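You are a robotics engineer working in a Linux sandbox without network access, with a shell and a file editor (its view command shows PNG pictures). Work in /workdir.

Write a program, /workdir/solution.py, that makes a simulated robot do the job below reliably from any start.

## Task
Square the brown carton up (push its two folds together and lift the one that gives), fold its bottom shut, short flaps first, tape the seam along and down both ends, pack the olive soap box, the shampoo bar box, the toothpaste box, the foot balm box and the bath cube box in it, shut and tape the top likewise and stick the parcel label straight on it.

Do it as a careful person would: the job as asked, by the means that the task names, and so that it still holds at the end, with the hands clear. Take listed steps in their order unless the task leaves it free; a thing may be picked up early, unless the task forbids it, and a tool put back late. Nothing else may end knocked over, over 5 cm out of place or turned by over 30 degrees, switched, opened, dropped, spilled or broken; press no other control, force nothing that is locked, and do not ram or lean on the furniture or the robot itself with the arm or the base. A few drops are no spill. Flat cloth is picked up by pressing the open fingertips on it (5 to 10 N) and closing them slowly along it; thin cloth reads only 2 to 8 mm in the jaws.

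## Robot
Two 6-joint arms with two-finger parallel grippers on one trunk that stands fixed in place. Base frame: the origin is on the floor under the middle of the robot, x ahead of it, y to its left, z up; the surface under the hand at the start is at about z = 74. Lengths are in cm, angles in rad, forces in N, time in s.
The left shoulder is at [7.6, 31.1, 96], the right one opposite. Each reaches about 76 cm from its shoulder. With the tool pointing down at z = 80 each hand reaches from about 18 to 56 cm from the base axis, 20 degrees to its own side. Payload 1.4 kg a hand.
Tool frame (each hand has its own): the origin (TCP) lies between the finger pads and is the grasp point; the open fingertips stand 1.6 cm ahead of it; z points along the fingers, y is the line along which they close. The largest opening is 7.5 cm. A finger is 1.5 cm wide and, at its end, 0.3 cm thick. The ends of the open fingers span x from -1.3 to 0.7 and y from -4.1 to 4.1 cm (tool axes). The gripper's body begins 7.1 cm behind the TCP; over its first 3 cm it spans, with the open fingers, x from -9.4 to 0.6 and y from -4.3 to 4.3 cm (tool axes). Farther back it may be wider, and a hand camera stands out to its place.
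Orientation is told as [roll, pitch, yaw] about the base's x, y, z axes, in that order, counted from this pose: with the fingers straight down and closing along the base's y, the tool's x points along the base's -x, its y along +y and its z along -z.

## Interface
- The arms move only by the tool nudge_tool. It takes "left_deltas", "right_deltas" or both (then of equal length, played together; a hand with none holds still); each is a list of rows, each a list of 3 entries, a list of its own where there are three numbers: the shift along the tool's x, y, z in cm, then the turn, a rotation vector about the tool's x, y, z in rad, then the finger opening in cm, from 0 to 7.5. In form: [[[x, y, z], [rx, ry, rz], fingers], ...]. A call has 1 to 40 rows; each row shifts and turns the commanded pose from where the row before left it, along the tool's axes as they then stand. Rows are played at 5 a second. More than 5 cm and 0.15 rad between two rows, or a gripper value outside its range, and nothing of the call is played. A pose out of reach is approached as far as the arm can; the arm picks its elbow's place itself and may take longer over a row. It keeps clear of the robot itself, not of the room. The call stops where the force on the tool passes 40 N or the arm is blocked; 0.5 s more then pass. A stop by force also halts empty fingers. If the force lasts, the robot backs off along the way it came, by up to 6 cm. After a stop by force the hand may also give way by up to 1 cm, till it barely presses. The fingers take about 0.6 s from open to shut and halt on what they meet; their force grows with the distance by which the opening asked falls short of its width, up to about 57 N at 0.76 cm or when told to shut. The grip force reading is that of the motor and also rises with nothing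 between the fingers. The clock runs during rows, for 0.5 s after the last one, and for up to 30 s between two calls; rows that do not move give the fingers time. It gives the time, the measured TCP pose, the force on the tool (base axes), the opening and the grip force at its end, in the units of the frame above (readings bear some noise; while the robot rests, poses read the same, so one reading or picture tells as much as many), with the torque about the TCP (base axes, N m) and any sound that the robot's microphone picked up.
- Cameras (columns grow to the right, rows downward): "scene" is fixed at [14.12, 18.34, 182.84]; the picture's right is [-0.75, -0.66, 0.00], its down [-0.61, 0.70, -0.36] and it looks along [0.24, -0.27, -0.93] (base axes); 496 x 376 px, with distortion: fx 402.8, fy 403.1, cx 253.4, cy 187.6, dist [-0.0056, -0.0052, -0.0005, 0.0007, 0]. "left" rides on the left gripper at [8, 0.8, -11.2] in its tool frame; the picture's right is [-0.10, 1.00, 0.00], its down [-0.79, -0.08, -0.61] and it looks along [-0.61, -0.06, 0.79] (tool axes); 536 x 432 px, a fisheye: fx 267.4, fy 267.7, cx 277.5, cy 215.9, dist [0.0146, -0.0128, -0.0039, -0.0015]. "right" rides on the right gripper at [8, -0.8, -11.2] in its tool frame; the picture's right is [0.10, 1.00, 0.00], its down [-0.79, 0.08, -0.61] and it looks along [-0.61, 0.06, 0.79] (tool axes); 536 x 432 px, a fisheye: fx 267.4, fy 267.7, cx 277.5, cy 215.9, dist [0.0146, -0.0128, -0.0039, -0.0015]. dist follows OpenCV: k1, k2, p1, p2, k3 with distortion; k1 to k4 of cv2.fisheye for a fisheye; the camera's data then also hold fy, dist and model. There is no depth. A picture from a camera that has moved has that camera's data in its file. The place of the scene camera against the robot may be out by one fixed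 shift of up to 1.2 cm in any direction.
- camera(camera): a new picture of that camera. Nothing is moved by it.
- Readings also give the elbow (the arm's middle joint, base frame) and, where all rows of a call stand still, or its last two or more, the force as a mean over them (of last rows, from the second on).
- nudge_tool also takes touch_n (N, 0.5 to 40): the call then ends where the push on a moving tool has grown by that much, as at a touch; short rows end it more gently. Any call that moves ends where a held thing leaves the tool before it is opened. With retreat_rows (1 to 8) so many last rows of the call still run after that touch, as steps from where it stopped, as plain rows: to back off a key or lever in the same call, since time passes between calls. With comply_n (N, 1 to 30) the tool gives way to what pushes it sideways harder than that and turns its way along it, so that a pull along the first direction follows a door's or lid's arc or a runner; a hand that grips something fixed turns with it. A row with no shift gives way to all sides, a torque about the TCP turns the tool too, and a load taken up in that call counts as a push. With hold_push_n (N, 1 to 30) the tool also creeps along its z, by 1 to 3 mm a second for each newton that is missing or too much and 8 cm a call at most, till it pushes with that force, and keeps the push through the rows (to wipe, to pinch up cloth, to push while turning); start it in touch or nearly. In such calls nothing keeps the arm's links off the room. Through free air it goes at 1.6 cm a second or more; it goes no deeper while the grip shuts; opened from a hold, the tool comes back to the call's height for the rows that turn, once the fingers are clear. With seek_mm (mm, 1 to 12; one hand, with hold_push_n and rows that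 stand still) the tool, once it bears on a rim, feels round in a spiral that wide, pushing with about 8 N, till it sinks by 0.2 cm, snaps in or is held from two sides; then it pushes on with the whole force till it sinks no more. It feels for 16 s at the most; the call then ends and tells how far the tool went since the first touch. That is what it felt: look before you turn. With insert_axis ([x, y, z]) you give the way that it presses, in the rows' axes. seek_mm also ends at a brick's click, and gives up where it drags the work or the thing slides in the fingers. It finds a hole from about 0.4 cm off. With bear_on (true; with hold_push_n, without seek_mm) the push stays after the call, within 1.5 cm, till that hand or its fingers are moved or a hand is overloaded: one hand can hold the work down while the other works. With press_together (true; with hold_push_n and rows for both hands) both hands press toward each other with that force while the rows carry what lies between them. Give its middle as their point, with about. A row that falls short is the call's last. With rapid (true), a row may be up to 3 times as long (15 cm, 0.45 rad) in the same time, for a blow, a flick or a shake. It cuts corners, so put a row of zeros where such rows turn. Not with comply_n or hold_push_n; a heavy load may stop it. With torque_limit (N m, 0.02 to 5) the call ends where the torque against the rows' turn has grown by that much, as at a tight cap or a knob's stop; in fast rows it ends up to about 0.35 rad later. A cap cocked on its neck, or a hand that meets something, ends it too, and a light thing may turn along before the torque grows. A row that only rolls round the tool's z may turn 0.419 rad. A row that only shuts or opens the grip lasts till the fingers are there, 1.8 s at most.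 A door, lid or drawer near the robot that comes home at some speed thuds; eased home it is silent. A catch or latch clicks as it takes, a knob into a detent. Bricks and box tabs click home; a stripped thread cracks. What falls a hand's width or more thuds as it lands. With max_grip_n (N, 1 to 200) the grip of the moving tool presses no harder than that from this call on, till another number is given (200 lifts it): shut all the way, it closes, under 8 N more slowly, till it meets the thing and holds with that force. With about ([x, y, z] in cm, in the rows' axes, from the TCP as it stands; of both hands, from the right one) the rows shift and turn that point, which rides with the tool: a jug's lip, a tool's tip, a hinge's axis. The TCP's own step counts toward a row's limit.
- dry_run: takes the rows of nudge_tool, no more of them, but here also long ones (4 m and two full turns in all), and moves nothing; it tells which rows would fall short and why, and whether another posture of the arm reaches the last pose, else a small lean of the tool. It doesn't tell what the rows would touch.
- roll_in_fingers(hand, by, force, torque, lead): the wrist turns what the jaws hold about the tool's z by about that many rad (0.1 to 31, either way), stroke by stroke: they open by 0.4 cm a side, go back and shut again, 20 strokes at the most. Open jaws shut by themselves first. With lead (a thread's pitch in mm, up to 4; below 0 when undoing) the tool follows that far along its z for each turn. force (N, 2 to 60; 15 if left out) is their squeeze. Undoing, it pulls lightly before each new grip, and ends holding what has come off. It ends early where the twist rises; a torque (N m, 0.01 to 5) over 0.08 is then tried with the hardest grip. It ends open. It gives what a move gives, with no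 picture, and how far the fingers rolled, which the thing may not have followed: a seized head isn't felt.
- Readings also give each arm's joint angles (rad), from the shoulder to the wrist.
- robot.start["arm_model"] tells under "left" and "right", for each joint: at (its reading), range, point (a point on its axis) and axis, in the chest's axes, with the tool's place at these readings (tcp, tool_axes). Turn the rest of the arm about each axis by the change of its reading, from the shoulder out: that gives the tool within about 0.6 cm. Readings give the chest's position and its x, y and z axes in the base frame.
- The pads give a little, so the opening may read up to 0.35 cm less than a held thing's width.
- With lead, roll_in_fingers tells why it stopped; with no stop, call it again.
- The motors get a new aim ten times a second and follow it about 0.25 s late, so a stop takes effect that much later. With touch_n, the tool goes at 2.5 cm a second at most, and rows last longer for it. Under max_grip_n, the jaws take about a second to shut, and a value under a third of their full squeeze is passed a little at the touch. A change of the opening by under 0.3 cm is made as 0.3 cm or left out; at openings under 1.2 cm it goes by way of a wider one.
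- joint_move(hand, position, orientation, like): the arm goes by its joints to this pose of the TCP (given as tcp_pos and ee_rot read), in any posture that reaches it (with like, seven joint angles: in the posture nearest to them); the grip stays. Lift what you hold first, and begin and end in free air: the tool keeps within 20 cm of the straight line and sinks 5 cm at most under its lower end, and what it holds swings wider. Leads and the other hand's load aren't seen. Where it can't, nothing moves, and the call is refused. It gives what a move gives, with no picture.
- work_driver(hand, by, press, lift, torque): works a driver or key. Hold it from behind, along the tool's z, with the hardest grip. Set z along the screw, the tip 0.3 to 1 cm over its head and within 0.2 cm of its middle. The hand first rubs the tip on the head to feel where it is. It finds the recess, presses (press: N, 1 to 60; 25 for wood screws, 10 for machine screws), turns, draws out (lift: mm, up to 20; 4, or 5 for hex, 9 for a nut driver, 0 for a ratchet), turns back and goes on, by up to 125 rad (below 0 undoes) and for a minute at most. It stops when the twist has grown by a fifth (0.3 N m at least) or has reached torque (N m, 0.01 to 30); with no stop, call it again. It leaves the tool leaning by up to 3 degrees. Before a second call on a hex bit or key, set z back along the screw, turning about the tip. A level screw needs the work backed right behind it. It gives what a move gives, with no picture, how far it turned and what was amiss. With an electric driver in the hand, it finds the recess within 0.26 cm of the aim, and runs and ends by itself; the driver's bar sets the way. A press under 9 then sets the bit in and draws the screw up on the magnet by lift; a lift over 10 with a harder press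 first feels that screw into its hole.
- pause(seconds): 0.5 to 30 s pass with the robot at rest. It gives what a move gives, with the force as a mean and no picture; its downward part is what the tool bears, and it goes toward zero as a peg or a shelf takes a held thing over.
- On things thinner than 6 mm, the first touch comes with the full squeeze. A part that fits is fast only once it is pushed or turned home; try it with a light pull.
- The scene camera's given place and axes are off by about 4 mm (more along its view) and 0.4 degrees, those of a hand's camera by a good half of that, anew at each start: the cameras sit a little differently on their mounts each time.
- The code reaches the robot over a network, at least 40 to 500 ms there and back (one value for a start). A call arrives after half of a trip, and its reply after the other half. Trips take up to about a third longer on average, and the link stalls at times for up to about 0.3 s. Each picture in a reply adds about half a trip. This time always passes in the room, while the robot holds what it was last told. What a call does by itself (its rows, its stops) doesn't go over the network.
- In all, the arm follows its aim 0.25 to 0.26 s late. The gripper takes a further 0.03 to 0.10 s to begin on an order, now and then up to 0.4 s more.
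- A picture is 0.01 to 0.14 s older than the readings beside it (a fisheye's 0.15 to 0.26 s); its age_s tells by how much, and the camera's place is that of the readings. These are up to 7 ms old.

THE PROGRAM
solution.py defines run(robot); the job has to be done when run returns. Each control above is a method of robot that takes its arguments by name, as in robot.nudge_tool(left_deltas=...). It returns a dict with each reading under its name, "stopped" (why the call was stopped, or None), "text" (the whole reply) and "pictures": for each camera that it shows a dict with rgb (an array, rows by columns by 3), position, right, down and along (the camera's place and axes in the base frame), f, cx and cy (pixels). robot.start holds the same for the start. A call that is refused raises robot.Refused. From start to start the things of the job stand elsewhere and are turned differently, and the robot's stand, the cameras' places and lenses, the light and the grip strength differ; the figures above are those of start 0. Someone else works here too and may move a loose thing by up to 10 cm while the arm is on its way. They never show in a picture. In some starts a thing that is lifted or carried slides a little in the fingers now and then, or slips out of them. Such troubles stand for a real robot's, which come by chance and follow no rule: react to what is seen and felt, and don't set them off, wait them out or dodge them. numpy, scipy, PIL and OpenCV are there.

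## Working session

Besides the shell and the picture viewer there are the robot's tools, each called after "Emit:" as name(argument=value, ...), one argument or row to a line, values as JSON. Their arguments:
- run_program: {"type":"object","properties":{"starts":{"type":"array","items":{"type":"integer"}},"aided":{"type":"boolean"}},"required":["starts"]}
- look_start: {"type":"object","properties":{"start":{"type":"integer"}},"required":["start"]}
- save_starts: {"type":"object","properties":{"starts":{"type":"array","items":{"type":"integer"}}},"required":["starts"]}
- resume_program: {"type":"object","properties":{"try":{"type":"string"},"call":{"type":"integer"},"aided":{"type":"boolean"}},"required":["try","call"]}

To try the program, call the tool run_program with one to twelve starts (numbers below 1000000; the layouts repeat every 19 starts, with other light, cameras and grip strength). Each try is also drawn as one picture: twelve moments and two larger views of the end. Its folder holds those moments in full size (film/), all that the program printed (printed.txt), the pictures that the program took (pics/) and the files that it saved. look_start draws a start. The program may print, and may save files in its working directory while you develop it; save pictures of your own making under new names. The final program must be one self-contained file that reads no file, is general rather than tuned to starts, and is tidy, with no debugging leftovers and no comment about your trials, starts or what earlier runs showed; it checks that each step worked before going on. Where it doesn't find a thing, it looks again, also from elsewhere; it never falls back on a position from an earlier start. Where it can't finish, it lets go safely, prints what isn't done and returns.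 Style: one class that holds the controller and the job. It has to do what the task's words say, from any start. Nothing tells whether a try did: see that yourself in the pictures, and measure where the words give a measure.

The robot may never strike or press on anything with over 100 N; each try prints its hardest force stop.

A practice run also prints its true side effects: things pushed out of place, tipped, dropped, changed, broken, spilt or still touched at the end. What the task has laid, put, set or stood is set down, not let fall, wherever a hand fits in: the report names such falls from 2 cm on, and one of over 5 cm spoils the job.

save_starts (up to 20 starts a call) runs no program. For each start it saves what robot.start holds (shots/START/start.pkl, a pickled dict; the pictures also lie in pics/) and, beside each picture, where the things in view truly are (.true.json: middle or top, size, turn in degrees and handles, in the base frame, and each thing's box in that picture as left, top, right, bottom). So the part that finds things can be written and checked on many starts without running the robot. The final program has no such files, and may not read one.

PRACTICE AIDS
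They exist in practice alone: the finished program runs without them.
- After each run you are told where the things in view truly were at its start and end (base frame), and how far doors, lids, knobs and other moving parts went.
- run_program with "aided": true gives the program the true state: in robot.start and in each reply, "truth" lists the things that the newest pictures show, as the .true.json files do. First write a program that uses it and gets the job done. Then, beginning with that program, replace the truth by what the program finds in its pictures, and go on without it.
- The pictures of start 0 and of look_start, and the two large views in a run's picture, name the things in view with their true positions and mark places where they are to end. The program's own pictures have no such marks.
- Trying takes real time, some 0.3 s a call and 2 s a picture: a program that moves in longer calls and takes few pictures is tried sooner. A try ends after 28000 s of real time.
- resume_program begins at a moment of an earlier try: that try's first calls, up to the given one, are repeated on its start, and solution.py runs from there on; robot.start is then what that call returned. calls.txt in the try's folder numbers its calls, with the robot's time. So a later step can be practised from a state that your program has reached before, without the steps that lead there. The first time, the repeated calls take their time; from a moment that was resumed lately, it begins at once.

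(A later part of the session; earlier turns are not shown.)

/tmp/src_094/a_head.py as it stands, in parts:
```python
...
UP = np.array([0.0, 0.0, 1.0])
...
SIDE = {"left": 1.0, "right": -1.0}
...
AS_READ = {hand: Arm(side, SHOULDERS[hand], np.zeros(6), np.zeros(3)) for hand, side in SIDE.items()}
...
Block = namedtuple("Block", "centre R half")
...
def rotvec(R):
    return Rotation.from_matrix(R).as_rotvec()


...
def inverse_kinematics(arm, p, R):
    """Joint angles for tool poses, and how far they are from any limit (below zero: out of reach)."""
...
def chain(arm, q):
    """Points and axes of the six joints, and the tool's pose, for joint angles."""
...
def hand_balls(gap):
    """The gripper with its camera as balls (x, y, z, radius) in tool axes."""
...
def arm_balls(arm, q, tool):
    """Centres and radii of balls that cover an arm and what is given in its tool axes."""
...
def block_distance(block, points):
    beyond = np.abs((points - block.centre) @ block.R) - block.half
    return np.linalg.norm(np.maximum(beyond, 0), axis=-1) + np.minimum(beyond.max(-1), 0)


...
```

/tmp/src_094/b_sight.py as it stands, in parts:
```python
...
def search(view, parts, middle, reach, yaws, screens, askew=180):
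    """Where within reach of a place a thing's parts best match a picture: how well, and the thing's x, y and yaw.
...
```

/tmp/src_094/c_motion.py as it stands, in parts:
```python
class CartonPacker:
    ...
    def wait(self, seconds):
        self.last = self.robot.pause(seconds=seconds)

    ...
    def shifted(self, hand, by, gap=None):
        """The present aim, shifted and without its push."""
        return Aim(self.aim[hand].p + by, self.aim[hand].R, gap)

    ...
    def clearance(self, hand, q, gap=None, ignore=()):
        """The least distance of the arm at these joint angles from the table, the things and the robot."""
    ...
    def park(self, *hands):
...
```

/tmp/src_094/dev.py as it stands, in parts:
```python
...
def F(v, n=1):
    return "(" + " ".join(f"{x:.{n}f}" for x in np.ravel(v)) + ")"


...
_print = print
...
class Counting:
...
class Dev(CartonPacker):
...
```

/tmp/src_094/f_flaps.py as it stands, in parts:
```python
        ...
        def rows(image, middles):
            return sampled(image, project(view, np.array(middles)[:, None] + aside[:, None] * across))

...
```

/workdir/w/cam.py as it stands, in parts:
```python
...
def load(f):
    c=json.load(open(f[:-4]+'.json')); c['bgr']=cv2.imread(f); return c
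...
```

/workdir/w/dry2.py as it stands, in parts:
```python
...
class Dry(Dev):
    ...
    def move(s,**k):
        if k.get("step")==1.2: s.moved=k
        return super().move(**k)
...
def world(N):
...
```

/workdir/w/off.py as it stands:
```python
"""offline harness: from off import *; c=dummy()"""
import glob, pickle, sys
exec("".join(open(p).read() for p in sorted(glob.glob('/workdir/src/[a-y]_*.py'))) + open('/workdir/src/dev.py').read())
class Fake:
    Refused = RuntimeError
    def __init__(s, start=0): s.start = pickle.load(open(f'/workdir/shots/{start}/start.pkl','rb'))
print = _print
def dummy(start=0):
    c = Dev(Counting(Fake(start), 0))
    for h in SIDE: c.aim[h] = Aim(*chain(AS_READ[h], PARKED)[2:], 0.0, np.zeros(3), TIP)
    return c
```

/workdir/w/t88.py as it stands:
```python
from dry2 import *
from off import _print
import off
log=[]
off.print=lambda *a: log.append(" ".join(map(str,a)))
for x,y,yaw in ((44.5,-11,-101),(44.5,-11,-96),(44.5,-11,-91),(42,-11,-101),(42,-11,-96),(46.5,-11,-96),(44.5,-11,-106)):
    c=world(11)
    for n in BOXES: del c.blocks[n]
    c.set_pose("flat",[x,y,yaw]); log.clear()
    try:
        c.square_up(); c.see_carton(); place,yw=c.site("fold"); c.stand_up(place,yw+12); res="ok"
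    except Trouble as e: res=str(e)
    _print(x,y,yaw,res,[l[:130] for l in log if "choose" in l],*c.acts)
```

```bash
cd /workdir && sed -i 's/for n in BOXES: del c.blocks\[n\]/for n in (*BOXES,"gun"): del c.blocks[n]/' w/t88.py && sed -i 's/c.see_carton(); place/c.park(); place/' w/t88.py && w/py t88.py; cat src/i_gun.py
```

```text
44.5 -11 -101 ok ["   choose stand the carton up [(-1.53, 'left', ((7, -45, 30, 1), 23.0, (41.0, -4.0))), (-3.90, 'right', ((0, 45, 50, -1), 11.5, (4"]
44.5 -11 -96 ok ["   choose stand the carton up [(-1.59, 'left', ((7, -45, 30, 1), 18.000000000000014, (41.0, -4.0))), (-3.89, 'right', ((-7, 60, 30"]
44.5 -11 -91 ok ["   choose stand the carton up [(-1.96, 'left', ((7, -45, 30, 1), 13.0, (41.0, -4.0))), (-3.53, 'right', ((0, 60, 40, -1), 6.5, (41"]
42 -11 -101 ok ["   choose stand the carton up [(-2.12, 'left', ((7, -45, 40, 1), 23.0, (41.0, -4.0))), (-4.42, 'right', ((0, 45, 50, -1), 11.5, (4"]
42 -11 -96 ok ["   choose stand the carton up [(-2.15, 'left', ((7, -60, 40, 1), 18.000000000000014, (41.0, -4.0))), (-4.32, 'right', ((-7, 60, 40"]
46.5 -11 -96 ok ["   choose stand the carton up [(-1.53, 'left', ((7, -45, 30, 1), 18.000000000000014, (41.0, -4.0))), (-3.69, 'right', ((0, 60, 50,"]
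44.5 -11 -106 ok ["   choose stand the carton up [(-1.53, 'left', ((7, -45, 30, 1), 28.0, (41.0, -4.0))), (-3.22, 'right', ((3.5, 30, 40, -1), 14.0, "]

    # ---------------------------------------------------------------- the tape gun

    @staticmethod
    def gun_aim(centre, R, lean=18, side=1, gap=0.0):
        """The tool at the gun's handle, leaning toward its nose; for taping, with the camera on that side (1)."""
        hold = leaning(AHEAD, lean, side * AHEAD)
        return Aim(centre + R @ GUN_GRIP, R @ hold, gap, None, hold.T @ (GUN_ROLLER - GUN_GRIP))

    def at_gun(self, pose, grip, *heights, gap=0.0, roll=0):
        """The aims at and over the gun as it lies there, with the tool rolled so far round its handle."""
        aims = [self.gun_aim(np.array([*pose[:2], 76.9 + z]), turned(UP, pose[2]), *grip, gap) for z in heights]
        return [aim._replace(R=turned(heading(pose[2]), roll) @ aim.R) for aim in aims]

    def take_gun(self, grip=(18, 1), lift=8, roll=0):
        self.travel(right=self.at_gun(self.poses["gun"], grip, 8, gap=6.0, roll=roll), rest=2)
        self.confirm("gun", "right")
        if self.gun_home is None:
            self.gun_home = self.poses["gun"]
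        self.move(right=self.at_gun(self.poses["gun"], grip, 4, 0, gap=6.0, roll=roll), step=2.0)
        self.come_down("right")
        self.fingers("right", 3.2, rest=1, max_grip_n=200)
        self.fingers("right", 0.0)
        self.dbg("gun", "right")  #dbg
        if not 1.8 < self.opening("right") < 2.6 + abs(roll) / 30:
            raise Trouble("the tape gun's handle is not in the fingers")
        hold = self.gun_aim(np.zeros(3), np.eye(3), *grip)
        balls = np.column_stack([(GUN_BALLS[:, :3] - hold.p) @ hold.R, GUN_BALLS[:, 3]])
        self.held["right"] = Load(balls, (np.array([1.0, 0.0, -0.3]) - hold.p) @ hold.R, 4.5)
        self.carrying["right"] = "gun", grip
        del self.blocks["gun"]
        self.move(right=self.at_gun(self.poses["gun"], grip, lift, roll=roll), step=2.0)

    def lay_gun(self, pose, lift=7):
        over, near, down = self.at_gun(pose, self.carrying["right"][1], lift, 1.5, 0)
        self.travel(right=over)
        self.move(right=near, step=2.0)
        self.move(right=down._replace(push=-5.5 * UP), step=0.5)
        self.held["right"] = self.carrying["right"] = None
        self.move(right=down)
        self.fingers("right", 6.0)
        self.set_pose("gun", pose)
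        self.move(right=self.shifted("right", 8 * UP))
        self.dbg_thing("gun", pose)  #dbg

    def shift_gun(self, goal):
        """Lays the gun there by whichever grip serves both places, or turned only halfway where none does."""
        start = self.poses["gun"]
        halfway = np.array([*goal[:2], goal[2] + wrapped(start[2] - goal[2]) / 2])

        def plan(_, pose, hold):
            lean, side, roll = hold
            return [*self.at_gun(start, (lean, side), 8, 0, gap=6.0, roll=roll),
                    *self.at_gun(pose, (lean, side), 8 + abs(roll) / 8, 0, gap=6.0)]

        holds = choices(graded(range(-40, 51, 10), 20, 40), graded((-1, 1)), graded((-35, -20, 0, 20, 35), 0, 12))
        below = [*self.blocks["gun"], level_block(*start[:2], TABLE, (80, 80, 0))]
        holds = [(cost, hold) for cost, hold in holds if body_gap(plan("right", goal, hold)[1], below) > 0]
        poses = [(0, goal)] + [(3, halfway)] * bool(self.room(outline(moved(bulk_of("gun"), *halfway)), ("gun",)) > 0.5)
        pose, (*grip, roll) = self.choose(["right"], plan, choices(poses, holds), "move the tape gun",
                                          ignore=("gun", "table", *CARTON))[1]
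        self.take_gun(grip, 4 + abs(roll) / 8, roll)
        self.lay_gun(pose, 4 + abs(roll) / 8)

    def ready_gun(self):
        """Sees to it that the gun lies out of the way, and such that the hand can take it for taping."""
        def fits(pose, slack):
            points, aims = outline(moved(bulk_of("gun"), *pose)[::2], 4.0), self.at_gun(pose, (18, 1), 8, 0, gap=6.0)
            return (self.rate("right", aims, ("gun", "table", *CARTON))[0] > 0.02 + 0.06 * slack
                    and min(block_distance(site, points).min() for site in sites) > 2 * slack
                    and self.room(points, ("gun",)) > 3 * slack - 1
                    and (not slack or self.table_margin([pose[:2]]) > min(margin, 6)))

        home = self.poses["gun"] if self.gun_home is None else self.gun_home
        sites = [level_block(*self.site("flat")[0], TABLE, (36, 52, 20))]
        if self.carton.shear < 10:
            sites += self.flat_sweep(self.flat_place(("gun", *BOXES)))
        margin = self.table_margin([home[:2]])
        changes = choices(graded(range(-12, 13, 3), 0, 10), graded(range(-21, 10, 3), 0, 10), graded(range(0, 71, 5), 0, 40))
        for _ in range(2):
            if fits(self.poses["gun"], 0):
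                return
            pose = next((home + change for slack in (1, 0.4) for _, change in changes if fits(home + change, slack)), None)
            if pose is None:
                raise Trouble("there is no room for the tape gun")
            self.shift_gun(pose)

    def return_gun(self):
        """Lays the gun back where it was."""
        for _ in range(4):
            self.locate("gun")
            off = self.poses["gun"] - self.gun_home
            if np.hypot(*off[:2]) < 2.0 and abs(wrapped(off[2])) < 12:
                return
            self.shift_gun(self.gun_home)
        raise Trouble("the tape gun does not come to lie where it was")
```

```bash
cd /workdir && grep -n "choose\|pair\|TROUBLE\|near\|laid\|STOP" runs/095_start329/log.txt | cut -c1-330 | head -14;  grep -n "choose\|pair\|TROUBLE\|near\|laid\|STOP" runs/095_start319/log.txt | cut -c1-330 | sed -n 12,22p; sed -n '96,98p;102p' runs/095_start329/calls.txt | cut -c1-400; grep -n "def play" -A25 src/dev.py | head -50
```

```text
44:   choose move the tape gun [(-0.0, 'right', (array([ 43.60873584, -49.82474471,  21.53157824]), (20, -1, 0)))]
48:   laid[62] gun (44 -50 22) err (2.8 -0.4 0.5)
49:   choose move the olive soap box [(-3.20, 'left', ((0, -20, 0, 0), ((34.5, 22.5, 75.5), 0), 180))]
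53:   laid[71] olive s (34 22 165) err (1.7 0.1 0.3)
54:   choose move the shampoo bar box [(-1.34, 'left', ((1, -20, 0, 0), ((47.0, 22.5, 75.5), 0), 180))]
58:   laid[80] shampoo (47 22 80) err (1.6 0.0 0.6)
59:   choose move the toothpaste box [(-1.71, 'left', ((2, -25, 0, 0), ((39.5, 47.5, 75.5), 0), 0))]
63:   laid[89] toothpa (40 48 28) err (1.3 0.0 0.6)
64:   choose move the foot balm box [(-1.59, 'right', ((1, -50, 1.0, 0), ((34.5, 10.0, 75.5), 30), 180))]
66:   !! near right -1.6 foot balm box in fingers<pick<put_aside
69:!! TROUBLE room 97 a move fell short: right hand out of reach, approached as far as the arm can: row 17 (row 17: the arm would meet the robot's body; short by 0.5 cm and 0.017 rad) | None | play < play < move < travel
75:   choose move the foot balm box [(-1.28, 'right', ((1, -50, 1.0, 0), ((34.5, 10.0, 75.5), 30), 180))]
76:!! TROUBLE room 102 a move fell short: right hand out of reach, approached as far as the arm can: row 27 (row 27: the arm would meet the robot's body; short by 0.4 cm and 0.0 rad) | None | play < play < move < travel
82:   choose move the foot balm box [(-1.28, 'right', ((1, -50, 1.0, 0), ((34.5, 10.0, 75.5), 30), 180))]
69:   choose move the olive soap box [(-5.00, 'left', ((2, -40, 0, 0), ((69.5, 15.0, 75.5), 0), 0))]
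73:   laid[116] olive s (70 15 -13) err (1.0 -0.8 0.7)
75:   pair slide the carton -0.57 {'left': (12, 0, 180, 10), 'right': (12, 10, 180, 0)} ['(0.43 1.03)', '(0.30 0.91)']
76:!! TROUBLE room 121 a move fell short: right hand out of reach, approached as far as the arm can: row 27 (row 27: the arm would meet the robot's body; short by 0.5 cm and 0.035 rad) | None | play < play < move < travel
78:   !! near right 0.3 feeder in fingers<withdraw<attempt
88:   pair slide the carton -0.57 {'left': (12, 0, 180, 10), 'right': (12, 10, 180, 0)} ['(0.43 1.03)', '(0.30 0.91)']
89:!! TROUBLE room 135 a move fell short: right hand out of reach, approached as far as the arm can: row 27 (row 27: the arm would meet the robot's body; short by 0.5 cm and 0.035 rad) | None | play < play < move < travel
100:   pair slide the carton -0.57 {'left': (12, 0, 180, 10), 'right': (12, 10, 180, 0)} ['(0.43 1.03)', '(0.30 0.90)']
101:!! TROUBLE room 149 a move fell short: right hand out of reach, approached as far as the arm can: row 27 (row 27: the arm would meet the robot's body; short by 0.5 cm and 0.035 rad) | None | play < play < move < travel
103:   !! near right 0.3 feeder in fingers<withdraw<attempt
113:   pair slide the carton -0.57 {'left': (12, 0, 180, 10), 'right': (12, 10, 180, 0)} ['(0.43 1.03)', '(0.30 0.90)']
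96 219.9 s nudge_tool
97 220.7 s joint_move
98 222.7 s nudge_tool
102 241.9 s joint_move
43:    def play(self, rows, options):
44-        qs = {h: inverse_kinematics(AS_READ[h], *(np.array([pose[k] for _, pose in rows[h]]) for k in (0, 1)))[0] if h in rows
45-              else inverse_kinematics(AS_READ[h], *self.sent[h])[0] for h in SIDE}
46-        qa = {h: self.solved(h, [a for a, _ in rows[h]])[0] if h in rows else self.joints(h) for h in SIDE}
47-        apart = [self.arms_apart("left", q["left"], q["right"]).min() + 1.5 for q in (qs, qa)]
48-        if min(apart) < 1.5:
49-            print("   !! arms apart (cmd, aim)", F(apart))
50-        for h in rows:
51-            cen, rad = arm_balls(self.arms[h], qa[h], self.tool_balls(h, rows[h][0][0].gap))
52-            near = [(round(min((block_distance(b, cen) - rad).min() for b in bl), 1), nm) for nm, bl in self.blocks.items() if bl and nm in ("leaflet", "feeder", "robot") or bl and nm == "gun" and not any("gun" in f.name for f in traceback.extract_stack()) or bl and nm in BOXES and nm not in self.packed and h == "right"]
53-            if min(near)[0] < 0.5 and "pinch" not in str(options):
54-                self.warn(f"{h} {min(near)[0]} {min(near)[1]} in " + "<".join(f.name for f in traceback.extract_stack()[-3:-6:-1]))
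55-        stopped = super().play(rows, options)
56-        if stopped:
57-            print(f"   ## STOP[{self.robot.n}]", self.last["stopped"], "in", "<".join(f.name for f in traceback.extract_stack()[-3:-6:-1]))
58-        return stopped
59-
60-    def warn(self, text):
61-        print("   !! near", text)
62-
63-    def say(self, hand, label="", at=TIP):
64-        p, R = self.pose(hand)
65-        a = self.aim[hand]
66-        print(f"[{self.robot.n}] {label} {hand[0]} at={F(p + R @ at)} e={F(p + R @ at - a.p - a.R @ at)} f={F(self.felt(hand, at))} g={self.opening(hand)} {self.last['stopped'] or ''}")
67-
68-    def truth(self, label="", cam=None, quiet=False):
```

```bash
cd /workdir && cat w/e51.py | head -30; sed -n 1,42p src/dev.py; sed -n 200,243p src/dev.py; cat build.py
```

```text
def run(robot):
    c = Dev(Counting(robot, 0))
    c.wait(0.5)
    c.take_up("left"); c.aim["left"] = c.aim["left"]._replace(gap=0.0)
    def err(tag):
        p, R = chain(AS_READ["left"], c.read_joints("left"))[2:]; sp, sR = c.sent["left"]
        _print(tag, F(p), F(p - sp, 2), F(np.degrees(rotvec(R @ sR.T)), 1), c.last["stopped"])
    c.move(left=c.shifted("left", 14 * UP), rest=3); err("up")
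    c.move(left=c.shifted("left", np.array([0, 15, 0.]))); c.move(right=c.shifted("right", np.array([0, -8, 15.]))); c.park("right")
    def tour(tag):
        for p, R in (((38, 30, 100), tilted(180, 20, 0)), ((45, 15, 102), tilted(120, 20, 0)), ((30, 45, 100), tilted(210, 0, 0))):
            c.travel(left=Aim(np.array(p, float), R), rest=2); err(tag)
    tour("stop")
    for k in range(2):
        p, R = c.sent["left"]
        t0 = c.last["time_s"]
        c.last = robot.joint_move(hand="left", position=p.tolist(), orientation=Rotation.from_matrix(R @ TOOL_DOWN.T).as_euler("xyz").tolist(), like=c.last["left_joint angles"])
        if not k: _print(c.last["text"][:200], "...", c.last["text"][-300:], c.last["time_s"] - t0)
        err("jm")
        tour("after jm")

# ---------------------------------------------------------------- development only
import base64, pickle, traceback, zlib


def F(v, n=1):
    return "(" + " ".join(f"{x:.{n}f}" for x in np.ravel(v)) + ")"


plain = lambda o: (type(o).__name__, [plain(x) for x in o]) if hasattr(o, "_fields") else ("dict", {k: plain(v) for k, v in o.items()}) if isinstance(o, dict) else (type(o).__name__, [plain(x) for x in o]) if isinstance(o, (list, tuple)) else ("raw", o)
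_print = print
def print(*a):
    with open("log.txt", "a") as f:
        _print(*a, file=f)


class Counting:
    def __init__(self, robot, n):
        self.robot, self.n, self.start, self.Refused = robot, n, robot.start, robot.Refused
        self.truth = robot.start.get("truth")

    def __getattr__(self, name):
        def call(**k):
            r = getattr(self.robot, name)(**k)
            self.n += 1
            new = r.get("truth")
            old = {t["name"]: t for t in self.truth or [] if "centre" in t}
            for t in new or []:
                if t["name"] in old and "carton " not in t["name"] and np.linalg.norm(np.subtract(t["centre"], old[t["name"]]["centre"])) > 1.5:
                    near = min(np.linalg.norm(np.subtract(r[h + "_tcp_pos"], t["centre"])) for h in SIDE) if "left_tcp_pos" in r else 99
                    grip = min(r.get(h + "_finger_gap", 7.5) if np.linalg.norm(np.subtract(r.get(h + "_tcp_pos", 0), t["centre"])) < 9 else 7.5 for h in SIDE)
                    if "carton" not in t["name"] and grip > 5.9 or near > 25:
                        print(f"   ** MOVED[{self.n}] {t['name']} {old[t['name']]['centre']} {old[t['name']]['yaw']} -> {t['centre']} {t['yaw']} hand {near:.0f}")
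            self.truth = new
            return r
        return call


class Dev(CartonPacker):
    T = None
    fake = None

    def mark(self, name):
        state = {k: v for k, v in self.__dict__.items() if k not in ("robot", "last")}
        with open(f"state_{name}.pkl", "wb") as f:
            pickle.dump((self.robot.n, name, plain(state), {k: v for k, v in self.last.items() if k not in ("pictures", "truth")}), f)
        print(f"== {name} call {self.robot.n} t={self.last['time_s']:.0f}")


def revive(x):
    kind, v = x
    if kind == "raw":
        return v
    if kind == "dict":
        return {k: revive(w) for k, w in v.items()}
    items = [revive(w) for w in v]
    return items if kind == "list" else tuple(items) if kind == "tuple" else globals()[kind](*items)


def make(robot, cls):
    if STATE:
        n, name, state, last = pickle.loads(zlib.decompress(base64.b64decode(STATE)))
        c = cls.__new__(cls)
        c.robot, c.last = Counting(robot, n), last
        c.__dict__.update(sizes=dict(BOXES), parked=dict.fromkeys(SIDE, PARKED), creased=False, roller_offset=0.0, roller_trim=0.0)
        c.__dict__.update(revive(state))
        return c, name
    return cls(Counting(robot, 0)), None


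NAMES = "survey room open fold1 tape1 turn p1 p2 p3 p4 p5 fold2 tape2 gun label".split()


def stages(robot, last="label"):
    c, stage = make(robot, Dev)
    import time
    for name, (_, step) in list(zip(NAMES, c.steps()))[NAMES.index(stage) + 1 if stage else 0:NAMES.index(last) + 1]:
        c.stage = name
        try:
            if not c.attempt(step):
                _print("gave up", name); return c
        except Exception:
            print(traceback.format_exc()); _print("crash", name, c.robot.n); return c
        c.mark(name); print("   cpu", round(time.process_time()))
    _print("done")
    return c
"""usage: build.py extra.py [state.pkl]   (dev build)  |  build.py final"""
import sys, glob, base64, zlib, pickle
parts = sorted(glob.glob('/workdir/src/[a-y]_*.py'))
s = "".join(open(p).read() for p in parts)
if sys.argv[1] == 'final':
    s += open('/workdir/src/z_run.py').read()
    s = ''.join(l for l in s.splitlines(True) if '#dbg' not in l)
else:
    st = ''
    if len(sys.argv) > 2:
        raw = open(sys.argv[2], 'rb').read()
        st = base64.b64encode(zlib.compress(raw)).decode()
        print('resume at call', pickle.loads(raw)[:2])
    s += open('/workdir/src/dev.py').read() + f"\nSTATE = '{st}'\n" + open(sys.argv[1]).read()
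compile(s, 'solution.py', 'exec')
open('/workdir/solution.py', 'w').write(s)
```

```bash
cd /workdir && cat > w/e52.py <<'EOF'

def run(robot):
    c = Dev(Counting(robot, 0))
    c.wait(0.5)
    c.move(left=c.shifted("left", 14 * UP), right=c.shifted("right", 8 * UP)); c.park()
    rng = np.random.default_rng(0); out = []
    for k in range(500):
        hand = "right" if k % 5 else "left"
        while True:
            q = rng.uniform([-0.6, -1.0, 0.4, -1.5, 0.3, -2.0], [1.9, 1.6, 3.0, 1.5, 2.8, 2.0])
            p = chain(AS_READ[hand], q)[2]
            if not (75 < p[2] < 110 and 12 < p[0] < 50):
                continue
            cen, rad = arm_balls(AS_READ[hand], q, hand_balls(3.0))
            if (cen[:, 2] - rad).min() > 73 and -3 < c.clearance(hand, q, 3.0, ("table", "arm")) < 5:
                break
        start = inverse_kinematics(AS_READ[hand], *c.sent[hand])[0]
        via = np.array([min(q[0], 0.3), 0.1, 1.5, 0.3, 1.57, q[5]])
        qs = np.vstack([np.linspace(start, via, 11)[1:], np.linspace(via, q, 31)[1:]])
        P, R = chain(AS_READ[hand], qs)[2:]
        p0, R0 = c.sent[hand]; rows = []
        for p1, R1 in zip(P, R):
            rows.append([(R0.T @ (p1 - p0)).tolist(), rotvec(R0.T @ R1).tolist(), 3.0]); p0, R0 = p1, R1
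        try:
            text = robot.dry_run(**{hand + "_deltas": rows})["text"]
        except robot.Refused as e:
            text = "REFUSED " + str(e)
        out.append((hand, qs, text))
    pickle.dump(out, open("probe.pkl", "wb"))
EOF
python3 build.py w/e52.py
```

```text
(no output)
```

Emit:
run_program(
  starts=[329],
  aided=true,
)

```text
start 329: the program crashed; ended at 1 s after 1 calls; force stops 0; side effects: none; picture: runs/096_start329/film.png
truly, at the start (base frame, cm): brown carton middle [47.4, -10.2, 74.2], turned -113.0 degrees; olive soap box middle [32.1, 18.6, 75.5], turned 82.0 degrees; brown carton inside top [43.3, -8.5, 82.3], turned -113.0 degrees; shampoo bar box middle [45.4, 20.6, 75.5], turned -57.0 degrees; toothpaste box middle [60.6, 16.3, 75.5], turned 8.0 degrees; foot balm box middle [68.0, -8.0, 75.8], turned 33.0 degrees; bath cube box middle [45.4, 34.0, 75.6], turned 52.0 degrees; parcel label middle [72.0, -36.4, 81.5], turned -106.0 degrees; blue tape gun middle [44.6, -49.2, 76.9], turned 7.0 degrees; brown carton right wall middle [39.9, -28.2, 74.5], turned to 2.0 degrees (shut 90.0, open 0.0); brown carton right top flap middle [47.9, -31.5, 74.5], turned to -0.0 degrees (shut 90.0, open 0.0); brown carton right bottom flap middle [31.8, -24.8, 74.5], turned to -0.0 degrees (shut 90.0, open 0.0); brown carton back wall middle [41.2, -24.9, 75.1], turned to 178.0 degrees (shut 90.0, open 0.0); brown carton back top flap middle [49.7, -28.5, 75.1], turned to 0.0 degrees (shut 90.0, open 0.0); brown carton back bottom flap middle [32.8, -21.4, 75.1], turned to 0.0 degrees (shut 90.0, open 0.0)
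truly, at the end (base frame, cm): brown carton middle [47.4, -10.2, 74.2], turned -113.0 degrees; olive soap box middle [32.1, 18.6, 75.5], turned 82.0 degrees; brown carton inside top [43.3, -8.5, 82.3], turned -113.0 degrees; shampoo bar box middle [45.4, 20.6, 75.5], turned -57.0 degrees; toothpaste box middle [60.6, 16.3, 75.5], turned 8.0 degrees; foot balm box middle [68.0, -8.0, 75.8], turned 33.0 degrees; bath cube box middle [45.4, 34.0, 75.6], turned 52.0 degrees; parcel label middle [72.0, -36.4, 81.5], turned -106.0 degrees; blue tape gun middle [44.6, -49.2, 76.9], turned 7.0 degrees; brown carton right wall middle [39.9, -28.2, 74.5], turned to 2.0 degrees (shut 90.0, open 0.0); brown carton right top flap middle [47.9, -31.5, 74.5], turned to -0.0 degrees (shut 90.0, open 0.0); brown carton right bottom flap middle [31.8, -24.8, 74.5], turned to -0.0 degrees (shut 90.0, open 0.0); brown carton back wall middle [41.2, -24.9, 75.1], turned to 178.0 degrees (shut 90.0, open 0.0); brown carton back top flap middle [49.7, -28.5, 75.1], turned to 0.0 degrees (shut 90.0, open 0.0); brown carton back bottom flap middle [32.8, -21.4, 75.1], turned to 0.0 degrees (shut 90.0, open 0.0)
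truly, parts that move: brown carton right wall turns from 90 (shut) to 0 (open) degrees: 2 at the start, 2 to 2 on the way, 2 at the end; brown carton right top flap turns from 90 (shut) to 0 (open) degrees: -0 at the start, -0 to -0 on the way, -0 at the end; brown carton right bottom flap turns from 90 (shut) to 0 (open) degrees: -0 at the start, -0 to -0 on the way, -0 at the end; brown carton back wall turns from 90 (shut) to 0 (open) degrees: 178 at the start, 178 to 178 on the way, 178 at the end; brown carton back top flap turns from 90 (shut) to 0 (open) degrees: 0 at the start, 0 to 0 on the way, 0 at the end; brown carton back bottom flap turns from 90 (shut) to 0 (open) degrees: 0 at the start, 0 to 0 on the way, 0 at the end
Traceback (most recent call last):
  File "solution.py", line 2916, in run
    c.move(left=c.shifted("left", 14 * UP), right=c.shifted("right", 8 * UP)); c.park()
    ~~~~~~^^^^^^^^^^^^^^^^^^^^^^^^^^^^^^^^^^^^^^^^^^^^^^^^^^^^^^^^^^^^^^^^^^^
  File "solution.py", line 719, in move
    raise Trouble(f"the {hand} arm does not reach far enough")
<run_path>.Trouble: the left arm does not reach far enough
```

```bash
cd /workdir && sed -i 's/    c.move(left=c.shifted("left", 14 \* UP), right=c.shifted("right", 8 \* UP)); c.park()/    c.park()/' w/e52.py && python3 build.py w/e52.py
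```

```text
(no output)
```

Emit:
run_program(
  starts=[329],
  aided=true,
)

```text
start 329: the program ran to its end; ended at 48 s after 502 calls; force stops 0; side effects: none; picture: runs/097_start329/film.png
truly, at the start (base frame, cm): brown carton middle [47.4, -10.2, 74.2], turned -113.0 degrees; olive soap box middle [32.1, 18.6, 75.5], turned 82.0 degrees; brown carton inside top [43.3, -8.5, 82.3], turned -113.0 degrees; shampoo bar box middle [45.4, 20.6, 75.5], turned -57.0 degrees; toothpaste box middle [60.6, 16.3, 75.5], turned 8.0 degrees; foot balm box middle [68.0, -8.0, 75.8], turned 33.0 degrees; bath cube box middle [45.4, 34.0, 75.6], turned 52.0 degrees; parcel label middle [72.0, -36.4, 81.5], turned -106.0 degrees; blue tape gun middle [44.6, -49.2, 76.9], turned 7.0 degrees; brown carton right wall middle [39.9, -28.2, 74.5], turned to 2.0 degrees (shut 90.0, open 0.0); brown carton right top flap middle [47.9, -31.5, 74.5], turned to -0.0 degrees (shut 90.0, open 0.0); brown carton right bottom flap middle [31.8, -24.8, 74.5], turned to -0.0 degrees (shut 90.0, open 0.0); brown carton back wall middle [41.2, -24.9, 75.1], turned to 178.0 degrees (shut 90.0, open 0.0); brown carton back top flap middle [49.7, -28.5, 75.1], turned to 0.0 degrees (shut 90.0, open 0.0); brown carton back bottom flap middle [32.8, -21.4, 75.1], turned to 0.0 degrees (shut 90.0, open 0.0)
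truly, at the end (base frame, cm): brown carton middle [47.4, -10.2, 74.2], turned -113.0 degrees; olive soap box middle [32.1, 18.6, 75.5], turned 82.0 degrees; brown carton inside top [43.3, -8.5, 82.3], turned -113.0 degrees; shampoo bar box middle [45.4, 20.6, 75.5], turned -57.0 degrees; toothpaste box middle [60.6, 16.3, 75.5], turned 8.0 degrees; foot balm box middle [68.0, -8.0, 75.8], turned 33.0 degrees; bath cube box middle [45.4, 34.0, 75.6], turned 52.0 degrees; parcel label middle [72.0, -36.4, 81.5], turned -106.0 degrees
truly, parts that move: brown carton right wall turns from 90 (shut) to 0 (open) degrees: 2 at the start, 2 to 2 on the way, 2 at the end; brown carton right top flap turns from 90 (shut) to 0 (open) degrees: -0 at the start, -0 to -0 on the way, -0 at the end; brown carton right bottom flap turns from 90 (shut) to 0 (open) degrees: -0 at the start, -0 to -0 on the way, -0 at the end; brown carton back wall turns from 90 (shut) to 0 (open) degrees: 178 at the start, 178 to 178 on the way, 178 at the end; brown carton back top flap turns from 90 (shut) to 0 (open) degrees: 0 at the start, 0 to 0 on the way, 0 at the end; brown carton back bottom flap turns from 90 (shut) to 0 (open) degrees: 0 at the start, 0 to 0 on the way, 0 at the end
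```

```bash
cd /workdir && cat > w/t89.py <<'EOF'
from dry2 import *
from off import _print
import collections
D=pickle.load(open('/workdir/runs/097_start329/probe.pkl','rb'))
C=collections.Counter(re.sub(r"[-\d.]+","N",t)[:150] for _,_,t in D)
for k,v in C.most_common(8): _print(v,k)
for h,q,t in [d for d in D if 'body' in d[2]][:3]: _print(h,t[:900])
EOF
w/py t89.py
```

```text
390 every row is in reach
30 right hand would fall short: row N (row N: the arm would meet the robot's body; short by N cm and N rad; no clear posture reaches the last pose from h
21 right hand would fall short: row N, N (row N: the arm would meet the robot's body; short by N cm and N rad; no clear posture reaches the last pose fro
14 right hand would fall short: row N, N, N (row N: the arm would meet the robot's body; short by N cm and N rad; no clear posture reaches the last pose 
8 left hand would fall short: row N (row N: the arm would meet the robot's body; short by N cm and N rad; no clear posture reaches the last pose from he
6 left hand would fall short: row N, N (row N: the arm would meet the robot's body; short by N cm and N rad; no clear posture reaches the last pose from
5 right hand would fall short: row N, N (row N: the arm would meet the other arm; short by N cm and N rad; no clear posture reaches the last pose from h
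4 left hand would fall short: row N, N, N (row N: the arm would meet the robot's body; short by N cm and N rad; no clear posture reaches the last pose f
left left hand would fall short: row 39, 40 (row 39: the arm would meet the robot's body; short by 1.4 cm and 0.052 rad; no clear posture reaches the last pose from here)
right right hand would fall short: row 40 (row 40: the arm would meet the robot's body; short by 0.4 cm and 0.105 rad; no clear posture reaches the last pose from here; it does with the tool turned by [-0.227, 0.017, 0.14] rad about the base axes)
right right hand would fall short: row 38, 39, 40 (row 38: the arm would meet the robot's body; short by 1.2 cm and 0.07 rad; no clear posture reaches the last pose from here)
```

```bash
cd /workdir && cat > w/t90.py <<'EOF'
from dry2 import *
from off import _print
D=pickle.load(open('/workdir/runs/097_start329/probe.pkl','rb'))
c=world(11)
hit,free=[],[]
for h,q,t in D:
    m=re.search(r"\(row (\d+): ([^;]*);",t)
    n=int(m.group(1))-1 if m else 40
    if m and 'body' in m.group(2): hit.append((h,q[n]))
    free+= [(h,x) for x in q[max(n-6,12):n]]
def balls(h,q):
    cen,rad=arm_balls(AS_READ[h],q,hand_balls(3.0)); return cen*[1,SIDE[h],1],rad
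H=[balls(*x) for x in hit]; Fr=[balls(*x) for x in free]
rad=H[0][1]; Hc=np.array([x[0] for x in H]); Fc=np.array([x[0] for x in Fr])
if __name__=="__main__":
    B=c.blocks["robot"][0]
    dh=block_distance(B,Hc)-rad; df=block_distance(B,Fc)-rad
    _print(len(hit),len(free)); _print("free min",F(np.percentile(df.min(1),[0,1,5,20])))
    for k in np.argsort(-dh.min(1))[:45]:
        j=dh[k].argmin(); _print(hit[k][0][0],F(hit[k][1]),"d %.1f"%dh[k,j],"ball",j,F(Hc[k,j],0),"own %.1f"%c.clearance(hit[k][0],hit[k][1],3.0,(*c.blocks,"table","arm")))
EOF
w/py t90.py
```

```text
91 3000
free min (-2.8 -1.8 -0.0 2.7)
l (-0.2 -0.9 2.4 1.0 0.4 -0.3) d 8.4 ball 0 (0 29 103) own -2.3
r (0.9 -1.0 2.5 0.6 1.2 -0.1) d 7.3 ball 32 (10 24 99) own -1.2
r (0.4 -0.7 2.5 0.7 1.2 -0.1) d 6.5 ball 39 (21 14 95) own -1.4
r (1.6 0.9 0.9 1.3 2.6 -1.4) d 6.3 ball 63 (12 -15 98) own 5.3
r (-0.6 -0.8 2.7 0.5 0.7 0.1) d 4.8 ball 32 (13 29 97) own -1.8
r (0.2 -0.7 2.6 0.7 0.4 -0.4) d 4.6 ball 32 (12 26 96) own -1.3
r (-0.5 -0.3 2.6 0.6 1.0 0.2) d 4.2 ball 28 (21 36 93) own -1.1
r (1.8 0.1 2.4 -0.4 2.7 -1.9) d 3.6 ball 19 (7 -4 95) own 6.5
r (-0.5 0.5 2.4 0.7 2.6 -1.1) d 3.2 ball 19 (20 43 84) own 6.4
r (-0.3 0.7 2.5 0.3 2.7 -1.2) d 2.3 ball 27 (19 42 83) own 6.7
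l (-0.4 0.5 2.3 0.9 1.8 -1.5) d 2.2 ball 40 (18 41 79) own 6.8
r (-0.4 0.5 2.4 1.0 0.9 1.1) d 2.0 ball 16 (20 34 85) own 6.6
r (0.5 0.7 2.2 1.2 2.2 -0.2) d 1.9 ball 39 (18 34 86) own 3.7
r (1.2 1.4 0.8 -0.4 1.0 -0.1) d 1.8 ball 67 (19 -35 84) own 8.2
r (0.5 0.4 2.5 0.6 2.0 -1.0) d 1.8 ball 19 (19 22 82) own 7.6
l (0.7 0.4 2.6 -0.4 0.7 -0.8) d 1.8 ball 66 (19 9 81) own 8.4
r (0.4 0.0 2.7 0.5 1.9 -1.5) d 1.6 ball 19 (19 24 87) own 7.7
r (0.9 0.5 2.3 0.7 1.9 -1.2) d 1.5 ball 19 (19 12 83) own 7.2
l (0.6 0.7 2.3 1.0 2.1 0.2) d 1.4 ball 38 (18 30 81) own 2.4
r (0.6 0.7 2.3 1.0 2.3 -0.1) d 1.4 ball 31 (19 25 85) own 3.8
r (0.8 0.9 1.8 1.4 1.8 -0.3) d 1.4 ball 39 (18 23 83) own 4.7
r (0.9 -0.7 2.5 1.0 1.7 -0.2) d 1.3 ball 39 (16 20 91) own -1.7
r (0.1 0.8 2.1 1.2 2.2 -0.4) d 1.3 ball 39 (17 39 84) own 5.7
l (1.3 1.1 1.3 -0.6 1.3 -0.2) d 1.2 ball 24 (19 -30 89) own 7.8
l (0.5 0.3 2.3 0.8 0.8 -0.8) d 1.2 ball 38 (17 11 82) own 7.3
r (0.8 0.5 2.4 0.6 1.9 -0.6) d 1.2 ball 31 (19 20 84) own 7.4
r (0.0 0.3 2.7 0.3 1.2 2.0) d 1.0 ball 16 (19 28 83) own 8.0
r (1.4 -1.0 2.7 0.6 2.6 0.6) d 1.0 ball 32 (8 21 93) own 0.5
r (-0.5 0.4 2.9 -0.5 2.3 -1.7) d 0.9 ball 10 (21 39 88) own 8.0
r (0.1 -0.1 2.5 1.4 0.8 1.6) d 0.9 ball 63 (18 23 92) own 0.1
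r (0.4 -0.2 2.9 0.1 1.8 -1.9) d 0.9 ball 19 (18 24 86) own 4.4
r (-0.1 0.0 2.7 0.5 0.8 0.0) d 0.9 ball 32 (11 26 93) own -2.0
r (0.5 0.3 2.4 0.6 0.4 -1.3) d 0.9 ball 39 (17 7 86) own 8.0
r (0.9 0.5 2.2 0.3 1.0 1.8) d 0.8 ball 38 (17 -4 79) own 8.1
r (0.2 0.0 2.5 1.0 1.1 -1.8) d 0.8 ball 57 (18 21 90) own 6.3
l (0.4 -0.2 2.5 0.9 1.8 -0.5) d 0.8 ball 60 (18 28 90) own 1.0
l (-0.4 0.2 2.5 0.8 2.0 -1.9) d 0.8 ball 62 (18 39 87) own 7.1
l (0.5 -0.7 2.6 1.1 2.6 1.1) d 0.8 ball 32 (11 25 93) own -0.7
l (0.4 0.3 2.8 0.1 2.4 -1.7) d 0.7 ball 16 (18 29 82) own 6.2
r (-0.6 0.3 2.6 0.7 0.5 1.1) d 0.7 ball 16 (18 31 86) own 6.1
l (0.1 0.4 3.0 -0.7 0.7 -1.5) d 0.7 ball 16 (18 19 85) own 6.8
l (-0.2 0.6 2.3 0.8 2.4 0.1) d 0.5 ball 54 (17 41 82) own 1.9
r (0.7 0.6 2.4 1.0 2.5 -0.0) d 0.5 ball 31 (18 27 88) own 1.7
r (0.9 0.8 2.4 -1.0 0.4 -1.9) d 0.4 ball 63 (18 -2 82) own 7.2
r (1.7 0.3 2.0 0.4 2.4 -1.6) d 0.4 ball 63 (8 -6 92) own 8.2
```

```bash
cd /workdir && cat > w/t91.py <<'EOF'
from t90 import *
from off import _print
own=np.array([c.clearance(h,q,3.0,(*c.blocks,"table","arm")) for h,q in hit]); keep=own>0.5
Hk=Hc[keep]; _print(keep.sum())
G=np.zeros(len(rad),int); G[10:13]=1; G[13:16]=2; G[16:32]=3; G[32:36]=4; G[36:]=5
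def dist(v,C):
    B=Block(np.array([v[0]-30,0,v[2]-20]),np.eye(3),np.array([30,v[1],20.]))
    col=Block(np.array([v[9]-20,0,120]),np.eye(3),np.array([20,v[10],60.]))
    return (np.minimum(block_distance(B,C),block_distance(col,C))-rad-v[3:9][G]).min(-1)
def loss(v):
    return 8*np.logaddexp(0,dist(v,Hk)*2).sum()+np.logaddexp(0,-dist(v,Fc)*2).sum()+0.3*np.sum(v[3:9]**2)
best=min((minimize(loss,np.array([16,40,zt,0,0,0,0,0,0,cx,cy],float),method="Powell") for zt,cx,cy in ((90,-2,5),(88,6,8))),key=lambda r:r.fun)
v=best.x; _print(F(v),best.fun)
_print("hit",F(np.sort(dist(v,Hk))[::-1][:12])); _print("free",F(np.sort(dist(v,Fc))[:20]))
for k in np.argsort(-dist(v,Hk))[:4]:
    j=(block_distance(c.blocks["robot"][0],Hk[k])-rad).argmin(); _print(F(np.array([q for _,q in hit])[keep][k]),j,F(Hk[k,j],0),F(Hk[k,[3,9,10,12,15,32]],0))
EOF
w/py t91.py
```

```text
75
(15.9 41.3 85.1 1.0 -0.5 -0.6 2.6 0.1 2.3 -0.2 -1.6) 263.5359987029985
hit (0.3 0.2 0.1 0.0 -0.1 -0.1 -0.1 -0.3 -0.4 -0.4 -0.4 -0.4)
free (-2.5 -2.4 -2.0 -1.8 -1.6 -1.6 -1.4 -1.2 -1.2 -1.2 -1.2 -1.1 -1.1 -1.0 -1.0 -1.0 -1.0 -1.0 -1.0 -0.9)
(1.3 -0.4 2.9 0.2 2.4 -1.3) 19 (14 15 90) (3 39 120 9 19 105 10 16 99 12 10 102 10 16 99 20 26 102)
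(1.6 0.9 0.9 1.3 2.6 -1.4) 63 (12 -15 98) (5 8 113 4 -17 114 4 -17 106 3 -24 106 3 -17 107 15 -16 115)
(1.4 0.1 2.4 1.0 2.5 -1.7) 16 (15 11 90) (7 25 122 11 7 105 11 9 98 12 3 96 10 9 99 23 8 104)
(1.5 0.4 2.7 -1.3 2.2 -1.6) 19 (10 -5 89) (7 17 120 7 10 96 7 2 94 7 1 101 7 3 95 20 7 96)
```

```bash
cd /workdir && cat > w/t92.py <<'EOF'
from t90 import *
from off import _print
own=np.array([c.clearance(h,q,7.5,(*c.blocks,"table","arm")) for h,q in hit]); keep=own>0.5
def pack(L):
    cen=np.array([arm_balls(AS_READ[h],q,hand_balls(7.5))[0]*[1,SIDE[h],1] for h,q in L])
    P=np.array([chain(AS_READ[h],q)[2]*[1,SIDE[h],1] for h,q in L]); R=np.array([chain(AS_READ[h],q)[3]*np.array([[1],[SIDE[h]],[1]]) for h,q in L])
    return cen,P,R
HK=pack([x for x,k in zip(hit,keep) if k]); FK=pack(free); _print(keep.sum())
G=np.zeros(len(rad),int); G[10:13]=1; G[13:16]=2; G[16:32]=3; G[32:36]=4; G[36:]=5
def dist(v,K):
    C,P,R=K
    B=Block(np.array([v[0]-30,0,(v[2]+v[14])/2]),np.eye(3),np.array([30,v[1],(v[2]-v[14])/2]))
    col=Block(np.array([v[9]-20,0,120]),np.eye(3),np.array([20,v[10],60.]))
    d=(np.minimum(block_distance(B,C),block_distance(col,C))-rad-v[3:9][G]).min(-1)
    E=np.stack([P+R@np.array([v[11]+e*v[15],s*v[12],v[13]]) for s in (1,-1) for e in (1,-1)],1)
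    return np.minimum(d,(block_distance(B,E)-1.6).min(-1))
def loss(v):
    return 4*np.logaddexp(0,dist(v,HK)*3).sum()+np.logaddexp(0,-dist(v,FK)*3).sum()+1*np.sum(v[3:9]**2)
if __name__=="__main__":
  for init in ([16,40,86,0,0,0,0,0,0,-2,1,-4.4,5,-9,74,2],[17,41,88,0,0,0,0,0,0,-2,1,-4.4,6,-10,78,0.5]):
    best=minimize(loss,np.array(init,float),method="Powell"); best=minimize(loss,best.x,method="Powell")
    v=best.x; _print(F(v),best.fun)
    _print("hit",F(np.sort(dist(v,HK))[::-1][:12])); _print("free",F(np.sort(dist(v,FK))[:20]))
EOF
w/py t92.py
```

```text
75
(15.6 42.0 85.3 0.7 -0.3 -0.2 1.5 0.2 1.0 0.5 -2.4 -4.3 -3.3 -9.0 80.5 0.4) 109.7185925328722
hit (0.4 0.4 0.4 -0.1 -0.1 -0.1 -0.2 -0.2 -0.3 -0.4 -0.4 -0.4)
free (-1.0 -0.6 -0.5 -0.4 -0.4 -0.3 -0.3 -0.3 -0.3 -0.3 -0.2 -0.2 -0.2 -0.1 -0.0 -0.0 -0.0 -0.0 -0.0 -0.0)
(15.4 42.0 85.1 0.9 -0.2 -0.1 1.6 0.4 1.1 0.4 -2.5 -6.5 5.9 -6.1 80.4 -3.0) 100.79867862986842
hit (0.5 0.4 -0.0 -0.1 -0.3 -0.3 -0.3 -0.4 -0.4 -0.4 -0.4 -0.4)
free (-1.0 -0.4 -0.4 -0.3 -0.3 -0.3 -0.3 -0.3 -0.2 -0.2 -0.2 -0.2 -0.1 -0.1 -0.0 -0.0 0.0 0.0 0.0 0.0)
```

```bash
cd /workdir && grep -h "TROUBLE.*fell short" runs/0[789]*/log.txt | sed 's/.*(row [0-9]*: //; s/; short.*) |/ |/' | cut -c1-120 | sort | uniq -c | sort -rn | head; grep -n '"robot"' src/*.py | cut -c1-170; sed -n 1,25p src/d_see.py; sed -n 48,149p src/d_see.py
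```

```text
     10 the arm would meet the robot's body | None | play < play < move < travel
      4 the arm would meet the robot's body | None | play < play < move < back_off
      3 the arm would meet the robot's body | None | play < play < move < tip_over
      2 the arm would meet the robot's body | None | play < play < move < roll
      2 the arm would meet the other arm | None | play < play < move < roll
      1 the arm would meet the robot's body | None | play < play < move < pick
      1 the arm can't take that pose from this posture | None | play < play < move < fingers
      1 joint 4 at its end (1 is at the shoulder) | None | play < play < move < travel
src/c_motion.py:15:        self.blocks = {"robot": [Block(np.array([0.0, 0.0, 80.0]), np.eye(3), np.array([16.0, 40.0, 10.0])),
src/d_see.py:47:        on_robot = block_distance(self.blocks["robot"][0], np.array([*pose[:2], TABLE + 6])) < -3
src/dev.py:52:            near = [(round(min((block_distance(b, cen) - rad).min() for b in bl), 1), nm) for nm, bl in self.blocks.items() if bl and nm in ("leaflet", "fee
src/dev.py:201:        state = {k: v for k, v in self.__dict__.items() if k not in ("robot", "last")}
src/h_clear.py:7:                   if name not in (*ignore, "robot") for block in blocks)

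    # ---------------------------------------------------------------- seeing

    def look(self, camera):
        """A new picture, with the camera where it is known to be."""
        picture = self.robot.camera(camera=camera)["pictures"][camera]
        balls = []
        for hand in SIDE:
            tool = self.tool_balls(hand, self.opening(hand))
            centres, radii = arm_balls(self.arms[hand], self.read_joints(hand),
                                       tool[tool[:, 0] < 1] if hand == camera else tool)
            balls.append(np.column_stack([centres, radii + (0.25 if hand == camera else 1.5)]))
        view = developed(picture, np.vstack(balls))
        if camera == "scene":
            return view
        (read_p, read_R), (p, R) = chain(AS_READ[camera], self.read_joints(camera))[2:], self.pose(camera)
        return view._replace(position=p + R @ ((view.position - read_p) @ read_R + self.arms[camera].eye),
                             R=R @ read_R.T @ view.R)

    def screens(self, *but):
        """What may hide a thing or be taken for it."""
        but += CARTON if "flat" in but or "label" in but else ()
        names = ("feeder", "leaflet", "gun", "toothpaste box", "walls", "short flaps", "long flaps")
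        return [PLATE] + [block for name in names if name not in but for block in self.blocks.get(name, ())]

        if support < {"leaflet": 0.4, "feeder": 0.5}.get(name, 0.65) or shown < 0.25 or on_robot:
            return False
        if name in self.poses and name not in ("gun", "feeder"):
            period = 90 if size and size[0] < size[1] + 0.5 else 180
            pose[2] = self.poses[name][2] + wrapped(pose[2] - self.poses[name][2], period)
        self.sizes[name] = size
        self.set_pose(name, pose)
        return True

    def find(self, name, view, near=None, reach=16):
        """Looks for a thing on the table in a picture, all over or near a place. Tells whether it is there."""
        screens, found = self.screens(name), []
        yaws = {"gun": range(-120, 240 if self.tries else 91, 10), "feeder": range(-90, 91, 10), "leaflet": range(-70, 71, 5),
                "flat": range(-175, 0, 5)}.get(name, range(0, 180, 10))
        askew = {"leaflet": 22, "feeder": 75}.get(name, 180)
        middle, reach = ((45, -10), 64) if near is None else (near, reach)
        for k, size in enumerate(stances(name)[:3 if self.tries else 1]):
            parts = looks_of(name, size)
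            score, *pose = search(view, parts, np.array(middle, float), reach, yaws, screens, askew)
            if np.hypot(*np.subtract(pose[:2], middle)) > 2:
                score, *pose = search(view, parts, np.array(pose[:2]), 5, yaws, screens, askew)
            if name in self.poses:
                unturned = search(view, parts, np.array(pose[:2]), 5, [self.poses[name][2]], screens, askew)
                score, *pose = unturned if unturned[0] > score - 0.04 else (score, *pose)
            found.append((score - 0.04 * (k > 0), pose, size))
        self.score = max(found)[0]; self.scores = [f[0] for f in found]  #dbg
        least = {"leaflet": 0.15, "gun": 0.55}.get(name, 0.42 if name in BOXES and not view.lens[3] else 0.28)
        return any(score > least and self.refine(name, view, pose, 4.0 if name == "leaflet" else 1.0, size)
                   for score, pose, size in sorted(found, reverse=True))

    def confirm(self, name, camera, turn=5.0):
        """Takes a last look at a thing before the hand goes for it."""
        before, view = self.poses[name], self.look(camera)
        doubtful = self.tries and name in BOXES
        if not (doubtful and self.find(name, view, before[:2], 12) or self.refine(name, view, before, 1.6, None, turn)
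                or self.find(name, view, before[:2], 12)):
            raise Trouble(f"the {name} is not where it was")
        if np.linalg.norm((self.poses[name] - before) * [1, 1, 0.1]) > 4:
            raise Trouble(f"the {name} has been moved")

    def locate(self, name, view=None):
        """Finds a thing with the scene camera, or else with the hands' cameras."""
        if view is None:
            self.park()
            view = self.look("scene")
        if name in self.poses and self.find(name, view, self.poses[name][:2], 12) or self.find(name, view):
            return
        spots = [(38, -55), (55, -48), (20, -55), (60, -30), (42, -10), (24, 5), (62, 0), (28, 28), (55, 25), (42, 45)]
        likely = self.poses.get(name, (42, 25) if name in BOXES else (44, -48))[:2]
        for spot in sorted([likely, *spots], key=lambda spot: np.hypot(*np.subtract(spot, likely))):
            hand = "left" if spot[1] > 0 else "right"
            if self.look_at(hand, np.array([*spot, TABLE]), 34) and self.find(name, self.look(hand), spot, 22):
                return
        raise Trouble(f"the {name} is not to be seen")

    def look_at(self, hand, target, far, like=(180, 10, 0), face=UP, slant=60):
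        """Brings a hand's camera to look at a point on a face of something, at no more than that slant and in a posture
        like the given one. Tells whether there is a way to."""
        sight = heading(25 if face[2] else 39) @ [[0, 0, 1], [-1, 0, 0], [0, 0, 0]]

        def axes(*posture):
            return tilted(*posture, unit((target - SHOULDERS[hand]) * [1, 1, 0]))

        def plan(_, *posture):
            return [fingertip(target - far * axes(*posture) @ sight, axes(*posture), 7.5, None, CAMERA)]

        options = choices(graded(range(0, 360, 30), like[0], 100), graded(range(-30, 61, 15), like[1], 60),
                          graded(range(-50, 51, 25), like[2], 80))
        options = [(cost, posture) for cost, posture in options if -axes(*posture) @ sight @ face > heading(slant)[0]]
        found = self.ranked(hand, plan, options, need=2.0, enough=4.0)
        if found:
            self.travel(**{hand: found[0][2][0]}, rest=2)
        return bool(found)

    def choose_parking(self):
        """Chooses for each arm the posture at rest in which it hides least of the table from the scene camera."""
        view = self.look("scene")
        grid = np.array([(x, y, TABLE + 5) for x in range(20, 75, 5) for y in range(-60, 46, 5)])

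        def worth(hand, q):
            centres, radii = arm_balls(self.arms[hand], q, hand_balls(7.5))
            return in_sight(view._replace(balls=np.column_stack([centres, radii + 2.5])), grid).sum() + 3 * q[0]

        for hand in SIDE:
            postures = [np.array([swing, *PARKED[1:]]) for swing in (PARKED[0], -1.6, -1.95, -2.3)]
            self.parked[hand] = max(postures, key=functools.partial(worth, hand))

    def survey(self):
        """Finds all things, and how the arms and the scene camera are out."""
        self.choose_parking()
        self.park()
        view = self.look("scene")
        names = ("leaflet", "feeder", "gun", "flat", *BOXES)
        missing = [name for name in names if not self.find(name, view)]
        if "flat" in missing:
            self.locate("flat", view)
        for hand in SIDE:
            self.calibrate(hand, [name for name in names if name not in missing and name != "leaflet"])
            self.park(hand)
        view = self.look("scene")
        for name in names[1:]:
            self.locate(name, view)
```

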